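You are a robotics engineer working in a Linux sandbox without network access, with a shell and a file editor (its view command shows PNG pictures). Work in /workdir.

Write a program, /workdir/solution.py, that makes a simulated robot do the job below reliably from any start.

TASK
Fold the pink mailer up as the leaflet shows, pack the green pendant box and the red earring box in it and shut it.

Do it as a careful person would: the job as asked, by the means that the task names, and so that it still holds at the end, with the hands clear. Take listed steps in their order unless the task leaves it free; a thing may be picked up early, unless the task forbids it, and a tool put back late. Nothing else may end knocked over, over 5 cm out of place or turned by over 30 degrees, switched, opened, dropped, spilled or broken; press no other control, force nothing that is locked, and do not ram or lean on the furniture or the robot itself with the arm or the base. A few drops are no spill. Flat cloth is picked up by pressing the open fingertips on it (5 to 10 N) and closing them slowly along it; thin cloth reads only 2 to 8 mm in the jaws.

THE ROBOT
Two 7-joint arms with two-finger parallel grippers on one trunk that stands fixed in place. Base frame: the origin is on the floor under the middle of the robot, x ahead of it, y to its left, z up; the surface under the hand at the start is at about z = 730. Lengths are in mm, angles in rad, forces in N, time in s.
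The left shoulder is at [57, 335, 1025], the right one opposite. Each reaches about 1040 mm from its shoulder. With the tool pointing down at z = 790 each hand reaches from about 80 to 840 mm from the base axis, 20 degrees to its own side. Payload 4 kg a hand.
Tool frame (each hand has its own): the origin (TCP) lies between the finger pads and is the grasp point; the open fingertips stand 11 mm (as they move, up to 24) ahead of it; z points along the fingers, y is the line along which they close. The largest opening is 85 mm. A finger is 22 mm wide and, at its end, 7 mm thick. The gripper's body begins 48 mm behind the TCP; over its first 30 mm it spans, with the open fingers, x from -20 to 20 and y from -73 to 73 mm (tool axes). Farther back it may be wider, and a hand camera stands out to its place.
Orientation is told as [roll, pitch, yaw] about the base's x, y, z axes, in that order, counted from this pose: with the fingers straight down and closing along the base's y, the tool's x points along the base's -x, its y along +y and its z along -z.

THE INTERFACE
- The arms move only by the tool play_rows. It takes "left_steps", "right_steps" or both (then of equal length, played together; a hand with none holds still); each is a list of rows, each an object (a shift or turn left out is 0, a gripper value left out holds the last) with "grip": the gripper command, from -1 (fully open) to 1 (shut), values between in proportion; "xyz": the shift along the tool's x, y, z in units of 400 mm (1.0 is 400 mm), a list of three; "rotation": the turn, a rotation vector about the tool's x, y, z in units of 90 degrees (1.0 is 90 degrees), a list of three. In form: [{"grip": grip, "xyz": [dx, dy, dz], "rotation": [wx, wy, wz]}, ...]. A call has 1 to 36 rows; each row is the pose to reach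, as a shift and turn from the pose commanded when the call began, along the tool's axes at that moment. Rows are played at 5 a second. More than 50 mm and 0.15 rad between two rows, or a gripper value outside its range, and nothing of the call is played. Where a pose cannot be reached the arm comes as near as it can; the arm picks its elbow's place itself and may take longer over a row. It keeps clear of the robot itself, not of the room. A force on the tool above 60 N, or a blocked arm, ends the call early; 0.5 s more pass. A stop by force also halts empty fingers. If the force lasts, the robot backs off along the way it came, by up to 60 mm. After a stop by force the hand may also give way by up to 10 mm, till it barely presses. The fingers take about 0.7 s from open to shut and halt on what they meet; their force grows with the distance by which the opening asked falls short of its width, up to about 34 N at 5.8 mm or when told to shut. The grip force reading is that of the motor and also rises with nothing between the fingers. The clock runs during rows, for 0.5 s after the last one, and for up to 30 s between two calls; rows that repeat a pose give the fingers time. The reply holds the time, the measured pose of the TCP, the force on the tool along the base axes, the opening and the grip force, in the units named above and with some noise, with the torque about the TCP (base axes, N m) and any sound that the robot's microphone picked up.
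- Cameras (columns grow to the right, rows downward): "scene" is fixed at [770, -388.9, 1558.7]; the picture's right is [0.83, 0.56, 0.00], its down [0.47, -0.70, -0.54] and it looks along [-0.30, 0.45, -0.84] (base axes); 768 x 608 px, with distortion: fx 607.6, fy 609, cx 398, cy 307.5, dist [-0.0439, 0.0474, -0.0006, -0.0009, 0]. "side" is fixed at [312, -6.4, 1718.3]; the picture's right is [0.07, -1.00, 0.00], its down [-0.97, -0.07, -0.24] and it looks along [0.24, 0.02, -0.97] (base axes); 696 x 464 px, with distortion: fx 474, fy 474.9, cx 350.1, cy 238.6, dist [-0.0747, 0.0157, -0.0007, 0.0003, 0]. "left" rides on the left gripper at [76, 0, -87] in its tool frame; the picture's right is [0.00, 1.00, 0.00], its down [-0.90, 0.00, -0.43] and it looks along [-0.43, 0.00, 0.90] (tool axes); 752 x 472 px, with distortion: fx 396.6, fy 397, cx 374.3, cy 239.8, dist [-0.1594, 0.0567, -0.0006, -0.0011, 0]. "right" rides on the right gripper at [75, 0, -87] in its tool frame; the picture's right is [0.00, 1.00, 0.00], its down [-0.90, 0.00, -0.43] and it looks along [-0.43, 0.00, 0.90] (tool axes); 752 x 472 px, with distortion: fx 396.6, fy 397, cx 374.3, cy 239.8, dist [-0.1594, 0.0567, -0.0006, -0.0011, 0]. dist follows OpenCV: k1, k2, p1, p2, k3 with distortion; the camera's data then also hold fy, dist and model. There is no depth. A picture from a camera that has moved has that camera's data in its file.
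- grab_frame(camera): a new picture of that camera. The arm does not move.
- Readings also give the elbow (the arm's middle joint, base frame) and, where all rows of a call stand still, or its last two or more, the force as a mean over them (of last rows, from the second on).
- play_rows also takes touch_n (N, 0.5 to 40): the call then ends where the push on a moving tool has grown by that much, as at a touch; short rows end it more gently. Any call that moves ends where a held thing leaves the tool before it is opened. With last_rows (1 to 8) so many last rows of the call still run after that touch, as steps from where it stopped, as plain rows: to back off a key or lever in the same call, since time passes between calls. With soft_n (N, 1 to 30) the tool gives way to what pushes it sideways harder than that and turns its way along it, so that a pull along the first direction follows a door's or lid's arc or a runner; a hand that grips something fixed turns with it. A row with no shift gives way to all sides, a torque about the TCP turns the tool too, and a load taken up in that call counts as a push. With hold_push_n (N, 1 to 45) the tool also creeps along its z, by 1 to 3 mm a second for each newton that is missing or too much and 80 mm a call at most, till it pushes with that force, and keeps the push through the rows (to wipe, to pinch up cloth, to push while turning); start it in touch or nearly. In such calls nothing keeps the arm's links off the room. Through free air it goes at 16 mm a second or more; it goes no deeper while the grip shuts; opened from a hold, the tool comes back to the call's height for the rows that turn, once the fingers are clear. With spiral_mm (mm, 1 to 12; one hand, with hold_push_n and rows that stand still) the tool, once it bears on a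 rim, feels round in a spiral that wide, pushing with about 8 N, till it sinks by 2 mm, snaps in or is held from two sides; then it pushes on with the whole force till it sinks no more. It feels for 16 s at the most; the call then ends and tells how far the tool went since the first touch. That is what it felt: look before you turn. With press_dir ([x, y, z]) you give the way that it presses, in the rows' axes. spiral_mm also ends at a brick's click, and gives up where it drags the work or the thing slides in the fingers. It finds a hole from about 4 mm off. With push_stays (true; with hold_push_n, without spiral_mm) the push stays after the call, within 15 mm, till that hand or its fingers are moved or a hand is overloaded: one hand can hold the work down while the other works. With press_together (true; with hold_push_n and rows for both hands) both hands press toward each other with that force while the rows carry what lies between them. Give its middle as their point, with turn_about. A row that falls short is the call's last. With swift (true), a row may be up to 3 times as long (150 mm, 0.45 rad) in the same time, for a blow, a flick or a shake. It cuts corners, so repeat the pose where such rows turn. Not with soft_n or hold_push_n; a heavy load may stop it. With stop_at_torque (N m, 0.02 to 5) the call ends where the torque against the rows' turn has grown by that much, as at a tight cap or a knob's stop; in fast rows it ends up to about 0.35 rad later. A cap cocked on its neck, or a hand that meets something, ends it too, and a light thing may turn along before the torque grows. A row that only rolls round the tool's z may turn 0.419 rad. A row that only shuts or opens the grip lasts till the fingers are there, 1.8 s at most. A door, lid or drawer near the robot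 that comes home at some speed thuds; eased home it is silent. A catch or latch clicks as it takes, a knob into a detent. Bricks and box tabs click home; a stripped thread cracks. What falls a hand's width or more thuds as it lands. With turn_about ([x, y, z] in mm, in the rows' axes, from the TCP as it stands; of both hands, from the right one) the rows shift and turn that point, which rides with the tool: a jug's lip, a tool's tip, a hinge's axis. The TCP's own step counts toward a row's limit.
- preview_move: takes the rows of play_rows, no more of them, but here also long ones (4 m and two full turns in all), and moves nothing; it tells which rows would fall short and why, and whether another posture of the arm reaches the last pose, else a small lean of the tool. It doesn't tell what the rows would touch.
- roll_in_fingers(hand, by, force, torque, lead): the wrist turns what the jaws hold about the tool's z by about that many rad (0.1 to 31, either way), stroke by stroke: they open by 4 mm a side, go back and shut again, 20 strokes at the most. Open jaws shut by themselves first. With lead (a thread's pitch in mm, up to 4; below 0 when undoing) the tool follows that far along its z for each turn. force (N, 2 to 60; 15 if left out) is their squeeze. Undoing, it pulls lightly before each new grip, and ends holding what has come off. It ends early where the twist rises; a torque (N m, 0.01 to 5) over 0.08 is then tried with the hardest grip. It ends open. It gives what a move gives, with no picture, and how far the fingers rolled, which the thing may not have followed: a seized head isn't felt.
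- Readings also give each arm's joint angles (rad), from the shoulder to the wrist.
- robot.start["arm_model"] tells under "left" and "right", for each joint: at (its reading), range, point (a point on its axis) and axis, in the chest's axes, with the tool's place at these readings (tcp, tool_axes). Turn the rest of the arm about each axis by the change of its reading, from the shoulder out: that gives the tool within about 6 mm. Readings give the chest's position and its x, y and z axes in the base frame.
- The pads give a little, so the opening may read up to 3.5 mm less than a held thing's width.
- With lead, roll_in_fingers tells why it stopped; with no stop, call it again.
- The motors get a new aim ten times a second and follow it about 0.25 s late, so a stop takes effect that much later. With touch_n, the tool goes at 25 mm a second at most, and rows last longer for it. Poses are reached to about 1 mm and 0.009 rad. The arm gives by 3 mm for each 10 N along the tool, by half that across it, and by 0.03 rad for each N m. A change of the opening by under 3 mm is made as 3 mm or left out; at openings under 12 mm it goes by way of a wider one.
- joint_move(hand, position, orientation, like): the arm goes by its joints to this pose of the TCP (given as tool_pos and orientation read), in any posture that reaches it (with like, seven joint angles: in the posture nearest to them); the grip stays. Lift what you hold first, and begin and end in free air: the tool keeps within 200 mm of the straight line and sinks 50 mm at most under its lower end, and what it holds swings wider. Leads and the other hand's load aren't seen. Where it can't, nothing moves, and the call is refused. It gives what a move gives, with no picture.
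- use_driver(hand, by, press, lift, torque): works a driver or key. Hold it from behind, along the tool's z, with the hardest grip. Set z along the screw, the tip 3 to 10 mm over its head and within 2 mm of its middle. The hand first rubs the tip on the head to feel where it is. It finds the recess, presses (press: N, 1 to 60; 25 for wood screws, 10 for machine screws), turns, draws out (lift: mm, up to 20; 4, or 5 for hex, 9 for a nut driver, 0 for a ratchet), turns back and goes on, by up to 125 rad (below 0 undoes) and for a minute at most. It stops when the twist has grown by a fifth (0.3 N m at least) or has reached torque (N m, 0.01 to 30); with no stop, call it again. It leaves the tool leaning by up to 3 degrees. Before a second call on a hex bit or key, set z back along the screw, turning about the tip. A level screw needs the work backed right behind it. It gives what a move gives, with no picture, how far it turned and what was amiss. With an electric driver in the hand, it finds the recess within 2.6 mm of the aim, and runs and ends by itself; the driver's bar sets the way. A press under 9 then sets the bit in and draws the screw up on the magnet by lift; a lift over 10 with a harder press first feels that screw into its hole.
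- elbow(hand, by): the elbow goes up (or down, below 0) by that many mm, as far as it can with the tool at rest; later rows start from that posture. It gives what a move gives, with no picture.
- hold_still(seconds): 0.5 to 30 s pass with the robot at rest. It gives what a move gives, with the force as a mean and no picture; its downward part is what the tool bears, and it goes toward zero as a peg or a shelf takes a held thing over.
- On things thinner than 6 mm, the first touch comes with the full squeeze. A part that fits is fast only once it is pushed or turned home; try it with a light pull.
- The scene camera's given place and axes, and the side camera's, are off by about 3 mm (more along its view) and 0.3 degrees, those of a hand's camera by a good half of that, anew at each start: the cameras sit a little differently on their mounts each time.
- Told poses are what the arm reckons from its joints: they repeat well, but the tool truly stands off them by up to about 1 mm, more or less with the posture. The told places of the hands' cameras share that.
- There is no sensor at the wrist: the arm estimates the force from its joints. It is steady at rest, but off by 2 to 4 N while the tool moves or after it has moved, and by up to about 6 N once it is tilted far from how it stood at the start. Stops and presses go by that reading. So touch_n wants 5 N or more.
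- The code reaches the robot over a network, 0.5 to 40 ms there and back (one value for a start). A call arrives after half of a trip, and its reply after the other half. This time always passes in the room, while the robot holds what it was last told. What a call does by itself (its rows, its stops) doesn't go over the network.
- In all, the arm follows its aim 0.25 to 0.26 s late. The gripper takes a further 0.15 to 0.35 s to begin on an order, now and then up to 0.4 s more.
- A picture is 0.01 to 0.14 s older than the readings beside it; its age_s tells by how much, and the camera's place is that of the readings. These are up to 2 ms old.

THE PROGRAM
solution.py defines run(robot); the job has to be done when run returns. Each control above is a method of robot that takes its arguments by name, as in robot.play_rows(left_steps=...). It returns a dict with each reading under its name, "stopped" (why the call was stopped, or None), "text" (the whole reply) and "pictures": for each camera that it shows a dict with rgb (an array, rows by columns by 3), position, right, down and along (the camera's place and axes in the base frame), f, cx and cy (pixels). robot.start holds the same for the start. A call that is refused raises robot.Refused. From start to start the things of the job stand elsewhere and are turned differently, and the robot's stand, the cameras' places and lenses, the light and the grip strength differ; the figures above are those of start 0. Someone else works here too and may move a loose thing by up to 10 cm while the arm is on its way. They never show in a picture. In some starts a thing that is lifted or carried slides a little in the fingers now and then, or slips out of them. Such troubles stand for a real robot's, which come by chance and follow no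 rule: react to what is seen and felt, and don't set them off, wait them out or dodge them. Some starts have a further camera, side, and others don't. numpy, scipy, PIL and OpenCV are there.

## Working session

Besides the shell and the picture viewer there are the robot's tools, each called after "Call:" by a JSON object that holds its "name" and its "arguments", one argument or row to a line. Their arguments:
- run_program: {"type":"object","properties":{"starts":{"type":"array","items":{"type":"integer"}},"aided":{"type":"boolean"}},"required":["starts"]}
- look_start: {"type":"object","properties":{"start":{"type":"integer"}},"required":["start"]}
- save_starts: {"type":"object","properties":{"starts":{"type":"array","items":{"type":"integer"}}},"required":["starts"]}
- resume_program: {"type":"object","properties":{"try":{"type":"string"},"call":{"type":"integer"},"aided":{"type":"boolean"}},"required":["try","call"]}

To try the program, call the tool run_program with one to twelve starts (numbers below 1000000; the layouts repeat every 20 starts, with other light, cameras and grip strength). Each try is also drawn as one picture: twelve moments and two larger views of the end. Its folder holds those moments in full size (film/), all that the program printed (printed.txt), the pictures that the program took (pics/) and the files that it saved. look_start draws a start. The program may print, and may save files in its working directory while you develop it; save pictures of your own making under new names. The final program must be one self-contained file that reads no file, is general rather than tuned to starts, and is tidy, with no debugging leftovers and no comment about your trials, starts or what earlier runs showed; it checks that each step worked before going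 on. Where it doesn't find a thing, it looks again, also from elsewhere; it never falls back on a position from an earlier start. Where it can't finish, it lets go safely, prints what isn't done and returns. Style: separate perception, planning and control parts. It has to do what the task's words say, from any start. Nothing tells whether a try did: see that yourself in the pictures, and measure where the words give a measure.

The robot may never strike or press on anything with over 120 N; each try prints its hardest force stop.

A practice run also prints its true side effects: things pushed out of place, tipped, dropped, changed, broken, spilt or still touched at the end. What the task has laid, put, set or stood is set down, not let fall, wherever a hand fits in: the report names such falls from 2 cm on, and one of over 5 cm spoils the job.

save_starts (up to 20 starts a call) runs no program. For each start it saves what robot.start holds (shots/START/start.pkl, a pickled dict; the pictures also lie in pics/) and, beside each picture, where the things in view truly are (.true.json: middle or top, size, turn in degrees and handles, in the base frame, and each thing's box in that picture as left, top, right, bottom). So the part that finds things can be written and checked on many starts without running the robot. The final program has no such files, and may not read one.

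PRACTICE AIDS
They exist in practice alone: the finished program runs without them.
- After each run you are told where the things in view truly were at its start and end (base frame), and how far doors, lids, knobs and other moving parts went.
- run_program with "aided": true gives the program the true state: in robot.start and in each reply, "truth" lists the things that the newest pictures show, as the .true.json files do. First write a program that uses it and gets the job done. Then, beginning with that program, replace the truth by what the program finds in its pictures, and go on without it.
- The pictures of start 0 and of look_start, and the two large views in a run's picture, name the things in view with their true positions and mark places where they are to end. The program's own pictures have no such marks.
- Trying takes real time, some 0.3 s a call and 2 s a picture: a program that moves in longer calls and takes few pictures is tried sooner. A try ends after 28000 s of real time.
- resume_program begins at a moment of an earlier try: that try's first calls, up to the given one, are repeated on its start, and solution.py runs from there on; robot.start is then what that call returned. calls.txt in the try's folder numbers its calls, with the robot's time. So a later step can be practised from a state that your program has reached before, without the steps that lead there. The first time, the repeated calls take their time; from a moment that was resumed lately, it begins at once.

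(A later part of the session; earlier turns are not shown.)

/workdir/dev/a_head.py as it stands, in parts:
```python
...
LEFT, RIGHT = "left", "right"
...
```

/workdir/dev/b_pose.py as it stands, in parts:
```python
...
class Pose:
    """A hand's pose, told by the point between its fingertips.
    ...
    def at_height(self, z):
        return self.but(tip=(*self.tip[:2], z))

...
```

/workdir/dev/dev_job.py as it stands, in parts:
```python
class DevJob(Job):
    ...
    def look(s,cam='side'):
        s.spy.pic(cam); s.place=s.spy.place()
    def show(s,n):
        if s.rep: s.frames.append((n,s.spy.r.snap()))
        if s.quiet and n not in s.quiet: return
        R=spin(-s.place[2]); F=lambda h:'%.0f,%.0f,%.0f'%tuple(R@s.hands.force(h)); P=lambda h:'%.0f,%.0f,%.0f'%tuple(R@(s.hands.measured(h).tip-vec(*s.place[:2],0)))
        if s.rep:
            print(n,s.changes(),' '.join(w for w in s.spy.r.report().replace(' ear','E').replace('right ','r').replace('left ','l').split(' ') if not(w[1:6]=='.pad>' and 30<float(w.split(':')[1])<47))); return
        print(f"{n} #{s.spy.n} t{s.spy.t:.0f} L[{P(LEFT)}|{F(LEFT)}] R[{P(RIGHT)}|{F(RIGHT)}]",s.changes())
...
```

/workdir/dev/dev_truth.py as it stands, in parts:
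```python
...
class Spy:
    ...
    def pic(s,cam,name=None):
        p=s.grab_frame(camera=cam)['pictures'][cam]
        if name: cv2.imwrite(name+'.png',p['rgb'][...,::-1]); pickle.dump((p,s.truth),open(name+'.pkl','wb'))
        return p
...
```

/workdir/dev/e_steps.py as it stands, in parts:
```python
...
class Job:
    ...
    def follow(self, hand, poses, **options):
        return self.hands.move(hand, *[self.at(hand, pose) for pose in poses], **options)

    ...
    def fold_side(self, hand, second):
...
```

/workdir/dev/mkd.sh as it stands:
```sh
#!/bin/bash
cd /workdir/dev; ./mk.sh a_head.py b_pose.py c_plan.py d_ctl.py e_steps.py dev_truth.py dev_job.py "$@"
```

Call:
{"name": "run_program", "arguments": {
  "starts": [0,1,2,3],
  "aided": true
}}

```text
start 0: the program ran to its end; ended at 33 s after 14 calls; force stops 0; side effects: none; picture: runs/043_start0/film.png
truly, at the start (base frame, mm): pink mailer middle [476.0, 122.0, 731.0], turned -134.0 degrees; green pendant box middle [685.0, -175.0, 740.0], turned -107.0 degrees; pink mailer inside top [479.0, 119.0, 733.0], turned -134.0 degrees; red earring box middle [548.0, -150.0, 741.0], turned -92.0 degrees; folded teal t-shirt middle [515.0, -302.0, 760.0], turned -89.0 degrees; pink mailer left inner wall middle [605.0, 258.0, 731.0], turned to 0.0 degrees (shut 90.0, open 0.0); pink mailer left wall top middle [581.0, 232.0, 731.0], turned to 0.0 degrees (shut 90.0, open 0.0); pink mailer left outer wall middle [556.0, 206.0, 731.0], turned to -0.0 degrees (shut 90.0, open 0.0); pink mailer left front ear middle [486.0, 256.0, 731.0], turned to -0.0 degrees (shut 90.0, open 0.0); folded teal t-shirt middle [523.0, -298.0, 740.0], turned -91.0 degrees; pink mailer left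 back ear middle [610.0, 138.0, 731.0], turned to 0.0 degrees (shut 90.0, open 0.0); pink mailer right lid wing middle [535.0, -66.0, 731.0], turned to 0.0 degrees (shut 90.0, open 0.0); pink mailer front wall middle [414.0, 181.0, 731.0], turned to 0.0 degrees (shut 90.0, open 0.0); shirt tray middle [540.0, 494.0, 750.0], turned -90.0 degrees; blue t-shirt middle [638.0, 502.0, 757.0], its own corners (two of the hem, then the upper outer ends) [[686.0, 557.0, 769.0], [688.0, 406.0, 736.0], [542.0, 487.0, 735.0], [669.0, 576.0, 761.0]], the middle of its top edge [683.0, 568.0, 736.0], 25% lying open; pink mailer right back ear middle [467.0, -12.0, 731.0], turned to 0.0 degrees (shut 90.0, open 0.0)
truly, at the end (base frame, mm): pink mailer middle [476.0, 121.0, 732.0], turned -134.0 degrees; green pendant box middle [685.0, -175.0, 740.0], turned -107.0 degrees; pink mailer inside top [479.0, 119.0, 733.0], turned -134.0 degrees; red earring box middle [548.0, -150.0, 741.0], turned -92.0 degrees; pink mailer back wall middle [539.0, 62.0, 732.0], turned to 0.0 degrees (shut 90.0, open 0.0); pink mailer right outer wall middle [396.0, 37.0, 732.0], turned to 0.1 degrees (shut 90.0, open 0.0); pink mailer right back ear middle [466.0, -13.0, 732.0], turned to 0.1 degrees (shut 90.0, open 0.0); pink mailer front wall middle [427.0, 168.0, 760.0], turned to 63.3 degrees (shut 90.0, open 0.0); pink mailer right front ear middle [356.0, 93.0, 759.0], turned to 0.0 degrees (shut 90.0, open 0.0); pink mailer right wall top middle [372.0, 11.0, 732.0], turned to -0.0 degrees (shut 90.0, open 0.0); pink mailer right inner wall middle [347.0, -14.0, 732.0], turned to -0.0 degrees (shut 90.0, open 0.0); pink mailer right lid wing middle [534.0, -66.0, 732.0], turned to -0.0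 degrees (shut 90.0, open 0.0); pink mailer left front ear middle [499.0, 243.0, 759.0], turned to -0.0 degrees (shut 90.0, open 0.0); pink mailer lid middle [601.0, 3.0, 732.0], turned to -0.0 degrees (shut 90.0, open 0.0); pink mailer left back ear middle [610.0, 138.0, 732.0], turned to 0.0 degrees (shut 90.0, open 0.0); pink mailer left outer wall middle [556.0, 205.0, 732.0], turned to 0.0 degrees (shut 90.0, open 0.0)
truly, parts that move: pink mailer left inner wall turns from 90 (shut) to 0 (open) degrees: 0 at the start, 0 to 0 on the way, 0 at the end; pink mailer left wall top turns from 90 (shut) to 0 (open) degrees: 0 at the start, 0 to 0 on the way, 0 at the end; pink mailer left outer wall turns from 90 (shut) to 0 (open) degrees: -0 at the start, -0 to -0 on the way, 0 at the end; pink mailer left front ear turns from 90 (shut) to 0 (open) degrees: -0 at the start, -0 to -0 on the way, -0 at the end; pink mailer left back ear turns from 90 (shut) to 0 (open) degrees: 0 at the start, 0 to 0 on the way, 0 at the end; pink mailer right lid wing turns from 90 (shut) to 0 (open) degrees: 0 at the start, 0 to 0 on the way, -0 at the end; pink mailer front wall turns from 90 (shut) to 0 (open) degrees: 0 at the start, 0 to 116.6 on the way, 63.3 at the end; pink mailer right back ear turns from 90 (shut) to 0 (open) degrees: 0 at the start, 0 to 0.1 on the way, 0.1 at the end
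held #5 t11 L[27,-137,41|-1,-1,2] R[38,32,4|3,-0,40]  |-122 476 -44 w0,0
ajar #9 t20 L[25,-136,-0|0,1,3] R[38,32,4|3,-0,40] front=7 |-122 476 -44 w0,0
done #14 t33 L[25,-109,85|-1,-2,0] R[38,32,32|-0,-1,-0] front=63 |-121 476 -44 w0,0

start 1: the program ran to its end; ended at 31 s after 13 calls; force stops 0; side effects: none; picture: runs/043_start1/film.png
truly, at the start (base frame, mm): pink mailer middle [406.0, 69.0, 731.0], turned -117.0 degrees; green pendant box middle [649.0, -180.0, 740.0], turned -78.0 degrees; pink mailer inside top [410.0, 68.0, 733.0], turned -117.0 degrees; red earring box middle [519.0, -159.0, 741.0], turned -90.0 degrees; pink mailer left back ear middle [530.0, 123.0, 731.0], turned to 0.0 degrees (shut 90.0, open 0.0); pink mailer left outer wall middle [460.0, 172.0, 731.0], turned to -0.0 degrees (shut 90.0, open 0.0); pink mailer left wall top middle [476.0, 204.0, 731.0], turned to 0.0 degrees (shut 90.0, open 0.0); pink mailer left inner wall middle [492.0, 236.0, 731.0], turned to 0.0 degrees (shut 90.0, open 0.0); folded teal t-shirt middle [465.0, -301.0, 760.0], turned -89.0 degrees; pink mailer left lid wing middle [603.0, 76.0, 731.0], turned to 0.0 degrees (shut 90.0, open 0.0); pink mailer back wall middle [483.0, 30.0, 731.0], turned to -0.0 degrees (shut 90.0, open 0.0); folded teal t-shirt middle [473.0, -298.0, 740.0], turned -91.0 degrees; pink mailer left front ear middle [378.0, 201.0, 731.0], turned to -0.0 degrees (shut 90.0, open 0.0); pink mailer lid middle [559.0, -9.0, 731.0], turned to -0.0 degrees (shut 90.0, open 0.0); pink mailer front wall middle [330.0, 109.0, 731.0], turned to 0.0 degrees (shut 90.0, open 0.0); pink mailer tuck flap middle [631.0, -46.0, 731.0], turned to -0.0 degrees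 (shut 90.0, open 0.0)
truly, at the end (base frame, mm): pink mailer middle [407.0, 69.0, 732.0], turned -118.0 degrees; green pendant box middle [649.0, -180.0, 740.0], turned -78.0 degrees; pink mailer inside top [411.0, 67.0, 733.0], turned -118.0 degrees; red earring box middle [519.0, -159.0, 741.0], turned -90.0 degrees; pink mailer right outer wall middle [353.0, -33.0, 732.0], turned to 0.1 degrees (shut 90.0, open 0.0); pink mailer right back ear middle [434.0, -62.0, 732.0], turned to 0.1 degrees (shut 90.0, open 0.0); pink mailer back wall middle [484.0, 29.0, 732.0], turned to 0.0 degrees (shut 90.0, open 0.0); pink mailer front wall middle [347.0, 101.0, 760.0], turned to 63.2 degrees (shut 90.0, open 0.0); pink mailer right front ear middle [299.0, 9.0, 759.0], turned to 0.0 degrees (shut 90.0, open 0.0); pink mailer right wall top middle [337.0, -65.0, 732.0], turned to -0.0 degrees (shut 90.0, open 0.0); pink mailer right inner wall middle [320.0, -96.0, 732.0], turned to -0.0 degrees (shut 90.0, open 0.0); pink mailer right lid wing middle [514.0, -96.0, 732.0], turned to -0.0 degrees (shut 90.0, open 0.0); pink mailer lid middle [559.0, -11.0, 732.0], turned to -0.0 degrees (shut 90.0, open 0.0); pink mailer left front ear middle [396.0, 193.0, 759.0], turned to -0.0 degrees (shut 90.0, open 0.0); pink mailer left back ear middle [531.0, 121.0, 732.0], turned to 0.0 degrees (shut 90.0, open 0.0); pink mailer left outer wall middle [461.0, 172.0, 732.0], turned to 0.0 degrees (shut 90.0, open 0.0)
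truly, parts that move: pink mailer left back ear turns from 90 (shut) to 0 (open) degrees: 0 at the start, 0 to 0 on the way, 0 at the end; pink mailer left outer wall turns from 90 (shut) to 0 (open) degrees: -0 at the start, -0 to -0 on the way, 0 at the end; pink mailer left wall top turns from 90 (shut) to 0 (open) degrees: 0 at the start, 0 to 0 on the way, 0 at the end; pink mailer left inner wall turns from 90 (shut) to 0 (open) degrees: 0 at the start, 0 to 0 on the way, 0 at the end; pink mailer left lid wing turns from 90 (shut) to 0 (open) degrees: 0 at the start, 0 to 0 on the way, 0 at the end; pink mailer back wall turns from 90 (shut) to 0 (open) degrees: -0 at the start, -0 to 0.1 on the way, 0 at the end; pink mailer left front ear turns from 90 (shut) to 0 (open) degrees: -0 at the start, -0 to -0 on the way, -0 at the end; pink mailer lid turns from 90 (shut) to 0 (open) degrees: -0 at the start, -0 to -0 on the way, -0 at the end
held #4 t10 L[27,-137,40|2,-1,-1] R[38,32,4|4,-0,43]  |-69 406 -27 w0,0
ajar #8 t17 L[26,-138,0|1,1,-1] R[38,32,4|3,0,45] front=11 |-69 407 -28 w0,0
done #13 t31 L[25,-109,86|1,0,-1] R[39,31,33|-0,0,-0] front=63 |-69 407 -28 w0,0

start 2: the program ran to its end; ended at 32 s after 14 calls; force stops 0; side effects: none; picture: runs/043_start2/film.png
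truly, at the start (base frame, mm): pink mailer middle [532.0, 44.0, 731.0], turned -85.0 degrees; green pendant box middle [741.0, -230.0, 740.0], turned -79.0 degrees; pink mailer inside top [536.0, 45.0, 733.0], turned -85.0 degrees; red earring box middle [640.0, -184.0, 741.0], turned -93.0 degrees; folded teal t-shirt middle [565.0, -352.0, 760.0], turned -89.0 degrees; folded teal t-shirt middle [573.0, -348.0, 740.0], turned -91.0 degrees; pink mailer left outer wall middle [521.0, 160.0, 731.0], turned to -0.0 degrees (shut 90.0, open 0.0); pink mailer right inner wall middle [548.0, -142.0, 731.0], turned to 0.0 degrees (shut 90.0, open 0.0); pink mailer left wall top middle [518.0, 196.0, 731.0], turned to 0.0 degrees (shut 90.0, open 0.0); pink mailer left back ear middle [607.0, 155.0, 731.0], turned to 0.0 degrees (shut 90.0, open 0.0); pink mailer left front ear middle [438.0, 140.0, 731.0], turned to -0.0 degrees (shut 90.0, open 0.0); pink mailer left inner wall middle [515.0, 231.0, 731.0], turned to 0.0 degrees (shut 90.0, open 0.0); pink mailer back wall middle [618.0, 52.0, 731.0], turned to -0.0 degrees (shut 90.0, open 0.0); pink mailer right wall top middle [545.0, -107.0, 731.0], turned to 0.0 degrees (shut 90.0, open 0.0); pink mailer front wall middle [446.0, 37.0, 731.0], turned to 0.0 degrees (shut 90.0, open 0.0); pink mailer right outer wall middle [542.0, -71.0, 731.0], turned to -0.0 degrees (shut 90.0, open 0.0)
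truly, at the end (base frame, mm): pink mailer middle [532.0, 44.0, 732.0], turned -85.0 degrees; green pendant box middle [741.0, -230.0, 740.0], turned -79.0 degrees; pink mailer inside top [536.0, 45.0, 733.0], turned -85.0 degrees; red earring box middle [640.0, -184.0, 741.0], turned -93.0 degrees; pink mailer back wall middle [618.0, 52.0, 732.0], turned to 0.0 degrees (shut 90.0, open 0.0); pink mailer right outer wall middle [542.0, -71.0, 732.0], turned to 0.1 degrees (shut 90.0, open 0.0); pink mailer right back ear middle [625.0, -52.0, 732.0], turned to 0.1 degrees (shut 90.0, open 0.0); pink mailer front wall middle [464.0, 39.0, 760.0], turned to 63.1 degrees (shut 90.0, open 0.0); pink mailer right front ear middle [473.0, -65.0, 759.0], turned to 0.0 degrees (shut 90.0, open 0.0); pink mailer right wall top middle [545.0, -107.0, 732.0], turned to -0.0 degrees (shut 90.0, open 0.0); pink mailer right inner wall middle [548.0, -142.0, 732.0], turned to -0.0 degrees (shut 90.0, open 0.0); pink mailer right lid wing middle [711.0, -37.0, 732.0], turned to 0.0 degrees (shut 90.0, open 0.0); pink mailer lid middle [703.0, 59.0, 732.0], turned to -0.0 degrees (shut 90.0, open 0.0); pink mailer left front ear middle [455.0, 142.0, 759.0], turned to -0.0 degrees (shut 90.0, open 0.0); pink mailer left back ear middle [608.0, 155.0, 732.0], turned to 0.0 degrees (shut 90.0, open 0.0); pink mailer left outer wall middle [522.0, 160.0, 732.0], turned to 0.0 degrees (shut 90.0, open 0.0)
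truly, parts that move: pink mailer left outer wall turns from 90 (shut) to 0 (open) degrees: -0 at the start, -0 to -0 on the way, 0 at the end; pink mailer right inner wall turns from 90 (shut) to 0 (open) degrees: 0 at the start, 0 to 0 on the way, -0 at the end; pink mailer left wall top turns from 90 (shut) to 0 (open) degrees: 0 at the start, 0 to 0 on the way, 0 at the end; pink mailer left back ear turns from 90 (shut) to 0 (open) degrees: 0 at the start, 0 to 0 on the way, 0 at the end; pink mailer left front ear turns from 90 (shut) to 0 (open) degrees: -0 at the start, -0 to -0 on the way, -0 at the end; pink mailer left inner wall turns from 90 (shut) to 0 (open) degrees: 0 at the start, 0 to 0 on the way, 0 at the end; pink mailer back wall turns from 90 (shut) to 0 (open) degrees: -0 at the start, -0 to 0.1 on the way, 0 at the end; pink mailer right wall top turns from 90 (shut) to 0 (open) degrees: 0 at the start, 0 to 0 on the way, -0 at the end
held #5 t10 L[26,-138,41|0,0,-0] R[38,32,4|3,-3,40]  |-44 532 5 w0,0
ajar #9 t18 L[26,-138,0|-1,-0,1] R[38,32,4|2,-2,40] front=11 |-45 532 5 w0,0
done #14 t32 L[26,-109,85|-1,-0,-1] R[38,32,32|0,-2,0] front=63 |-44 532 5 w0,0

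start 3: the program ran to its end; ended at 29 s after 12 calls; force stops 0; side effects: none; picture: runs/043_start3/film.png
truly, at the start (base frame, mm): pink mailer middle [339.0, 101.0, 731.0], turned -75.0 degrees; green pendant box middle [572.0, -133.0, 740.0], turned -82.0 degrees; pink mailer inside top [342.0, 102.0, 733.0], turned -75.0 degrees; red earring box middle [485.0, -147.0, 741.0], turned -80.0 degrees; pink mailer lid middle [504.0, 146.0, 731.0], turned to -0.0 degrees (shut 90.0, open 0.0); pink mailer left lid wing middle [479.0, 239.0, 731.0], turned to 0.0 degrees (shut 90.0, open 0.0); pink mailer tuck flap middle [582.0, 167.0, 731.0], turned to -0.0 degrees (shut 90.0, open 0.0); pink mailer back wall middle [422.0, 124.0, 731.0], turned to -0.0 degrees (shut 90.0, open 0.0); pink mailer left back ear middle [394.0, 224.0, 731.0], turned to 0.0 degrees (shut 90.0, open 0.0); pink mailer right lid wing middle [529.0, 53.0, 731.0], turned to 0.0 degrees (shut 90.0, open 0.0); pink mailer right back ear middle [448.0, 23.0, 731.0], turned to 0.0 degrees (shut 90.0, open 0.0); pink mailer left outer wall middle [308.0, 213.0, 731.0], turned to -0.0 degrees (shut 90.0, open 0.0); pink mailer left wall top middle [299.0, 248.0, 731.0], turned to 0.0 degrees (shut 90.0, open 0.0); folded teal t-shirt middle [415.0, -302.0, 760.0], turned -89.0 degrees; pink mailer left inner wall middle [290.0, 282.0, 731.0], turned to 0.0 degrees (shut 90.0, open 0.0); pink mailer right outer wall middle [369.0, -11.0, 731.0], turned to -0.0 degrees (shut 90.0, open 0.0)
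truly, at the end (base frame, mm): pink mailer middle [338.0, 102.0, 732.0], turned -75.0 degrees; green pendant box middle [572.0, -133.0, 740.0], turned -82.0 degrees; pink mailer inside top [342.0, 103.0, 733.0], turned -75.0 degrees; red earring box middle [485.0, -147.0, 741.0], turned -80.0 degrees; pink mailer back wall middle [422.0, 124.0, 732.0], turned to 0.0 degrees (shut 90.0, open 0.0); pink mailer left back ear middle [393.0, 224.0, 732.0], turned to 0.1 degrees (shut 90.0, open 0.0); pink mailer left outer wall middle [308.0, 214.0, 732.0], turned to 0.1 degrees (shut 90.0, open 0.0); pink mailer front wall middle [272.0, 84.0, 760.0], turned to 63.3 degrees (shut 90.0, open 0.0); pink mailer left wall top middle [299.0, 248.0, 732.0], turned to -0.0 degrees (shut 90.0, open 0.0); pink mailer left front ear middle [246.0, 184.0, 759.0], turned to 0.0 degrees (shut 90.0, open 0.0); pink mailer left inner wall middle [290.0, 282.0, 732.0], turned to -0.0 degrees (shut 90.0, open 0.0); pink mailer left lid wing middle [479.0, 239.0, 732.0], turned to -0.0 degrees (shut 90.0, open 0.0); pink mailer lid middle [504.0, 146.0, 732.0], turned to -0.0 degrees (shut 90.0, open 0.0); pink mailer right front ear middle [300.0, -16.0, 759.0], turned to -0.0 degrees (shut 90.0, open 0.0); pink mailer right back ear middle [448.0, 24.0, 732.0], turned to 0.0 degrees (shut 90.0, open 0.0); pink mailer right outer wall middle [369.0, -10.0, 732.0], turned to 0.0 degrees (shut 90.0, open 0.0)
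truly, parts that move: pink mailer lid turns from 90 (shut) to 0 (open) degrees: -0 at the start, -0 to -0 on the way, -0 at the end; pink mailer left lid wing turns from 90 (shut) to 0 (open) degrees: 0 at the start, 0 to 0 on the way, -0 at the end; pink mailer tuck flap turns from 90 (shut) to 0 (open) degrees: -0 at the start, -0 to -0 on the way, -0 at the end; pink mailer back wall turns from 90 (shut) to 0 (open) degrees: -0 at the start, -0 to 0.1 on the way, 0 at the end; pink mailer left back ear turns from 90 (shut) to 0 (open) degrees: 0 at the start, 0 to 0.1 on the way, 0.1 at the end; pink mailer right lid wing turns from 90 (shut) to 0 (open) degrees: 0 at the start, 0 to 0 on the way, 0 at the end; pink mailer right back ear turns from 90 (shut) to 0 (open) degrees: 0 at the start, 0 to 0 on the way, 0 at the end; pink mailer left outer wall turns from 90 (shut) to 0 (open) degrees: -0 at the start, -0 to 0.1 on the way, 0.1 at the end
held #3 t9 L[-38,32,4|0,3,44] R[-26,-138,40|0,0,0]  |-101 339 15 w0,0
ajar #7 t16 L[-38,32,4|0,3,44] R[-26,-138,0|-0,0,3] front=11 |-101 339 15 w0,0
done #12 t29 L[-39,33,32|1,1,-2] R[-26,-110,85|-1,0,0] front=63 |-102 338 15 w0,0
```

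```bash
cd /workdir/runs; ls -la --time-style=full-iso 04[3-6]*/ | grep -v "film$" | head -50
```

```text
043_start0/:
total 1352
drwxr-xr-x  4 agent agent    4096 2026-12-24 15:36:51.726216567 +0000 .
drwxr-xr-x 47 agent agent    4096 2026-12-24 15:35:26.246213442 +0000 ..
-rw-r--r--  1 agent agent     269 1970-01-01 00:00:00.000000000 +0000 calls.txt
-rw-r--r--  1 agent agent 1326824 1970-01-01 00:00:00.000000000 +0000 film.png
drwxr-xr-x  2 agent agent    4096 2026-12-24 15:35:25.545517463 +0000 pics
-rw-r--r--  1 agent agent     235 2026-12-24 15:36:41.164084045 +0000 printed.txt
-rw-r--r--  1 agent agent   28820 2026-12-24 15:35:24.951111378 +0000 solution.py

043_start1/:
total 1100
drwxr-xr-x  4 agent agent    4096 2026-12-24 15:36:47.586216415 +0000 .
drwxr-xr-x 47 agent agent    4096 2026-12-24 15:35:26.246213442 +0000 ..
-rw-r--r--  1 agent agent     248 1970-01-01 00:00:00.000000000 +0000 calls.txt
-rw-r--r--  1 agent agent 1068879 1970-01-01 00:00:00.000000000 +0000 film.png
drwxr-xr-x  2 agent agent    4096 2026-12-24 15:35:25.743535701 +0000 pics
-rw-r--r--  1 agent agent     230 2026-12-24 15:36:36.993811624 +0000 printed.txt
-rw-r--r--  1 agent agent   28820 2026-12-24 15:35:25.174725105 +0000 solution.py

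043_start2/:
total 1328
drwxr-xr-x  4 agent agent    4096 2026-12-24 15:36:51.478216558 +0000 .
drwxr-xr-x 47 agent agent    4096 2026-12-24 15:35:26.246213442 +0000 ..
-rw-r--r--  1 agent agent     268 1970-01-01 00:00:00.000000000 +0000 calls.txt
-rw-r--r--  1 agent agent 1300547 1970-01-01 00:00:00.000000000 +0000 film.png
drwxr-xr-x  2 agent agent    4096 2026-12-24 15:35:26.082230761 +0000 pics
-rw-r--r--  1 agent agent     226 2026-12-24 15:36:41.303248457 +0000 printed.txt
-rw-r--r--  1 agent agent   28820 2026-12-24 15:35:25.479980636 +0000 solution.py

043_start3/:
total 1012
drwxr-xr-x  4 agent agent   4096 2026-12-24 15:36:48.390216445 +0000 .
drwxr-xr-x 47 agent agent   4096 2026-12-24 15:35:26.246213442 +0000 ..
-rw-r--r--  1 agent agent    229 1970-01-01 00:00:00.000000000 +0000 calls.txt
-rw-r--r--  1 agent agent 978067 1970-01-01 00:00:00.000000000 +0000 film.png
drwxr-xr-x  2 agent agent   4096 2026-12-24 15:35:26.821288607 +0000 pics
-rw-r--r--  1 agent agent    231 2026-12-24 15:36:37.520521273 +0000 printed.txt
-rw-r--r--  1 agent agent  28820 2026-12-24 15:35:26.252842320 +0000 solution.py
```

```bash
cd /workdir/dev
cat > t7.py <<'E'
def run(robot):
    j=DevJob(robot); h=j.hands; j.spy.pic('left'); j.spy.pic('scene'); j.look(); j.place=(-124,400,0); j.show('start')
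    top=Pose((-75,-4,76),0,(0,-3))
    j.follow(RIGHT,[Pose((-10,-4,60),0,(30,-3)),Pose((20,-4,120),0,(30,-3)),Pose((120,-4,120),0,(30,-3))])
    j.follow(LEFT,[Pose((-110,-4,100),0,(-30,-3)),top.at_height(100),top]); j.follow(LEFT,[top.at_height(54)]*3,pace=4); j.show('home'); j.follow(LEFT,[top,top.at_height(100)],pace=14); j.look()
    j.fold_side(RIGHT,True); j.spy.pic('scene'); j.show('end')
E
./mkd.sh t7.py
```

```text
ok
```

Call:
{"name": "resume_program", "arguments": {
  "try": "039_start18",
  "call": 201,
  "aided": true
}}

```text
start 18: the program ran to its end; ended at 468 s after 44 calls; force stops 0; side effects: none; picture: runs/044_start18/film.png
truly, at the start (base frame, mm): pink mailer middle [426.0, 125.0, 731.0], turned -84.0 degrees; green pendant box middle [702.0, -121.0, 740.0], turned -113.0 degrees; pink mailer inside top [430.0, 125.0, 733.0], turned -84.0 degrees; red earring box middle [562.0, -76.0, 741.0], turned -82.0 degrees; pink mailer left back ear middle [500.0, 237.0, 731.0], turned to 0.0 degrees (shut 90.0, open 0.0); pink mailer back wall middle [512.0, 134.0, 731.0], turned to -0.0 degrees (shut 90.0, open 0.0); pink mailer left lid wing middle [586.0, 238.0, 731.0], turned to 0.0 degrees (shut 90.0, open 0.0); pink mailer left outer wall middle [414.0, 240.0, 731.0], turned to -0.0 degrees (shut 90.0, open 0.0); pink mailer left wall top middle [410.0, 276.0, 731.0], turned to 0.0 degrees (shut 90.0, open 0.0); pink mailer lid middle [596.0, 143.0, 731.0], turned to -0.0 degrees (shut 90.0, open 0.0); pink mailer left inner wall middle [406.0, 311.0, 731.0], turned to 0.0 degrees (shut 90.0, open 0.0); folded teal t-shirt middle [515.0, -252.0, 760.0], turned -89.0 degrees; pink mailer left front ear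 middle [330.0, 219.0, 731.0], turned to -0.0 degrees (shut 90.0, open 0.0); pink mailer right back ear middle [521.0, 31.0, 731.0], turned to 0.0 degrees (shut 90.0, open 0.0); pink mailer tuck flap middle [677.0, 151.0, 731.0], turned to -0.0 degrees (shut 90.0, open 0.0); pink mailer front wall middle [340.0, 116.0, 731.0], turned to 0.0 degrees (shut 90.0, open 0.0)
truly, at the end (base frame, mm): pink mailer middle [399.0, 125.0, 731.0], turned -90.0 degrees; green pendant box middle [702.0, -121.0, 740.0], turned -113.0 degrees; pink mailer inside top [403.0, 125.0, 733.0], turned -90.0 degrees; red earring box middle [562.0, -76.0, 741.0], turned -82.0 degrees; pink mailer right wall top middle [400.0, 45.0, 796.0], turned to 93.0 degrees (shut 90.0, open 0.0); pink mailer left wall top middle [399.0, 205.0, 797.0], turned to 90.2 degrees (shut 90.0, open 0.0); pink mailer left lid wing middle [456.0, 221.0, 849.0], turned to 0.1 degrees (shut 90.0, open 0.0); pink mailer right lid wing middle [457.0, 29.0, 849.0], turned to -1.2 degrees (shut 90.0, open 0.0); pink mailer right inner wall middle [400.0, 49.0, 764.0], turned to 86.3 degrees (shut 90.0, open 0.0); pink mailer left inner wall middle [399.0, 201.0, 765.0], turned to 89.2 degrees (shut 90.0, open 0.0); pink mailer right outer wall middle [400.0, 41.0, 764.0], turned to 89.6 degrees (shut 90.0, open 0.0); pink mailer left outer wall middle [399.0, 209.0, 764.0], turned to 89.6 degrees (shut 90.0, open 0.0); pink mailer right front ear middle [369.0, 45.0, 763.0], turned to 89.5 degrees (shut 90.0, open 0.0); pink mailer left front ear middle [369.0, 205.0, 763.0], turned to 89.5 degrees (shut 90.0, open 0.0); pink mailer lid middle [457.0, 125.0, 849.0], turned to -1.2 degrees (shut 90.0, open 0.0);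 pink mailer tuck flap middle [460.0, 125.0, 930.0], turned to 0.2 degrees (shut 90.0, open 0.0)
truly, parts that move: pink mailer left back ear turns from 90 (shut) to 0 (open) degrees: 0 at the start, 0 to 90.4 on the way, 89.5 at the end; pink mailer back wall turns from 90 (shut) to 0 (open) degrees: -0 at the start, -0 to 88.8 on the way, 88.8 at the end; pink mailer left lid wing turns from 90 (shut) to 0 (open) degrees: 0 at the start, 0 to 0.1 on the way, 0.1 at the end; pink mailer left outer wall turns from 90 (shut) to 0 (open) degrees: -0 at the start, -0 to 90.4 on the way, 89.6 at the end; pink mailer left wall top turns from 90 (shut) to 0 (open) degrees: 0 at the start, 0 to 91.3 on the way, 90.2 at the end; pink mailer lid turns from 90 (shut) to 0 (open) degrees: -0 at the start, -1.2 to -0 on the way, -1.2 at the end; pink mailer left inner wall turns from 90 (shut) to 0 (open) degrees: 0 at the start, 0 to 103.6 on the way, 89.2 at the end; pink mailer left front ear turns from 90 (shut) to 0 (open) degrees: -0 at the start, -0 to 90 on the way, 89.5 at the end
start #3 t371 L[-91,-2,8|1,2,-2] R[-54,-3,9|-2,1,2] back=82 front=86 LBE=90 LFE=90 LI=104 LO=90 LT=76 RBE=80 RFE=84 |-124 400 0 w0,0
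  #6 play_rows:  ['heard: click, click']
home #6 t377 L[-74,-4,66|0,-2,32] R[121,-4,120|-0,-0,-0] front=88 LI=94 LT=86 RW=-1 |-124 400 0 w0,0
held #12 t391 L[-36,-8,5|4,1,44] R[237,0,39|-1,0,1] back=88 |-124 398 0 w0,0
ajar #16 t399 L[-36,-8,5|3,1,44] R[237,0,0|-1,-0,1] RI=5 |-124 398 0 w0,0
lifted #17 t403 L[-36,-8,5|3,1,43] R[210,0,33|4,0,4] front=87 RI=32 RT=14 |-125 398 0 w0,0
arc #19 t412 L[-36,-8,5|2,1,44] R[89,1,104|1,-2,0] RBE=87 RI=53 RO=68 RT=12 |-125 399 0 w0,0
raised #20 t415 L[-36,-8,5|2,1,44] R[215,1,140|-2,-0,0] RBE=84 RFE=86 RI=28 |-125 399 0 w0,0
ready #21 t419 L[-36,-8,5|2,1,44] R[139,-4,51|-1,0,1] RO=34 RT=1 |-125 399 0 w0,50
clamped #23 t427 L[-36,-8,5|2,1,44] R[96,-4,68|2,-2,-1] RBE=88 RFE=88 RI=6 RO=79 RT=-4 |-125 399 0 w0,3
creased #25 t436 L[-37,-7,5|1,1,43] R[143,-3,24|14,-1,12] RBE=84 RI=4 RO=17 RT=96 |-125 399 0 w0,3
free #27 t442 L[-37,-7,5|0,1,45] R[175,-4,125|-1,-0,1] RBE=85 RFE=86 RI=16 RO=53 RT=51 |-125 399 0 w0,45
steady #31 t446 L[-78,0,67|2,-3,25] R[176,-3,125|-1,0,0] front=88 LI=91 LT=90 RO=38 |-125 399 0 w0,45
roll #33 t451 L[-78,1,67|1,-3,26] R[72,-3,72|3,-1,1] RBE=89 RFE=89 RI=21 RO=89 |-125 399 0 w0,45
roll #34 t454 L[-78,1,67|2,-3,25] R[66,-3,33|1,1,2] RI=41 |-125 399 0 w0,37
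roll #35 t455 L[-78,1,67|2,-3,25] R[69,-4,10|2,-1,4] RI=59 RO=90 |-125 399 0 w0,32
squeezed #36 t456 L[-77,1,67|2,-4,24] R[80,-4,10|1,0,5] LI=89 LT=91 RI=107 |-125 399 0 w0,9
  #37 play_rows:  ['heard: click, click']
dragged #37 t459 L[-77,1,67|2,-2,23] R[80,-3,10|9,-7,40] RI=98 |-125 400 0 w0,9
over #39 t463 L[-77,1,67|2,-3,24] R[75,-4,74|-1,0,1] back=89 RI=96 |-125 400 0 w0,0
home #40 t465 L[-77,2,67|2,-3,24] R[73,-4,66|3,-4,23] RI=86 |-125 400 0 w0,0
side done #43 t468 L[-79,0,99|2,2,-0] R[74,-4,99|0,0,1]  |-125 399 0 w0,0
end #44 t468 L[-79,0,99|2,2,-0] R[74,-4,99|0,0,1] RT=93 |-125 399 0 w0,0
```

```bash
cd /workdir; ls runs/044_start18/pics | tail -4; python3 -c "
import cv2,numpy as np,glob
a=cv2.imread(sorted(glob.glob('runs/044_start18/pics/*scene.png'))[-1]);b=cv2.imread(sorted(glob.glob('runs/044_start18/pics/*side.png'))[-1])
b=cv2.copyMakeBorder(b,0,a.shape[0]-b.shape[0],0,0,0);cv2.imwrite('view/z.png',np.hstack([a,b]))"
```

```text
298_side.json
298_side.png
299_scene.json
299_scene.png
```

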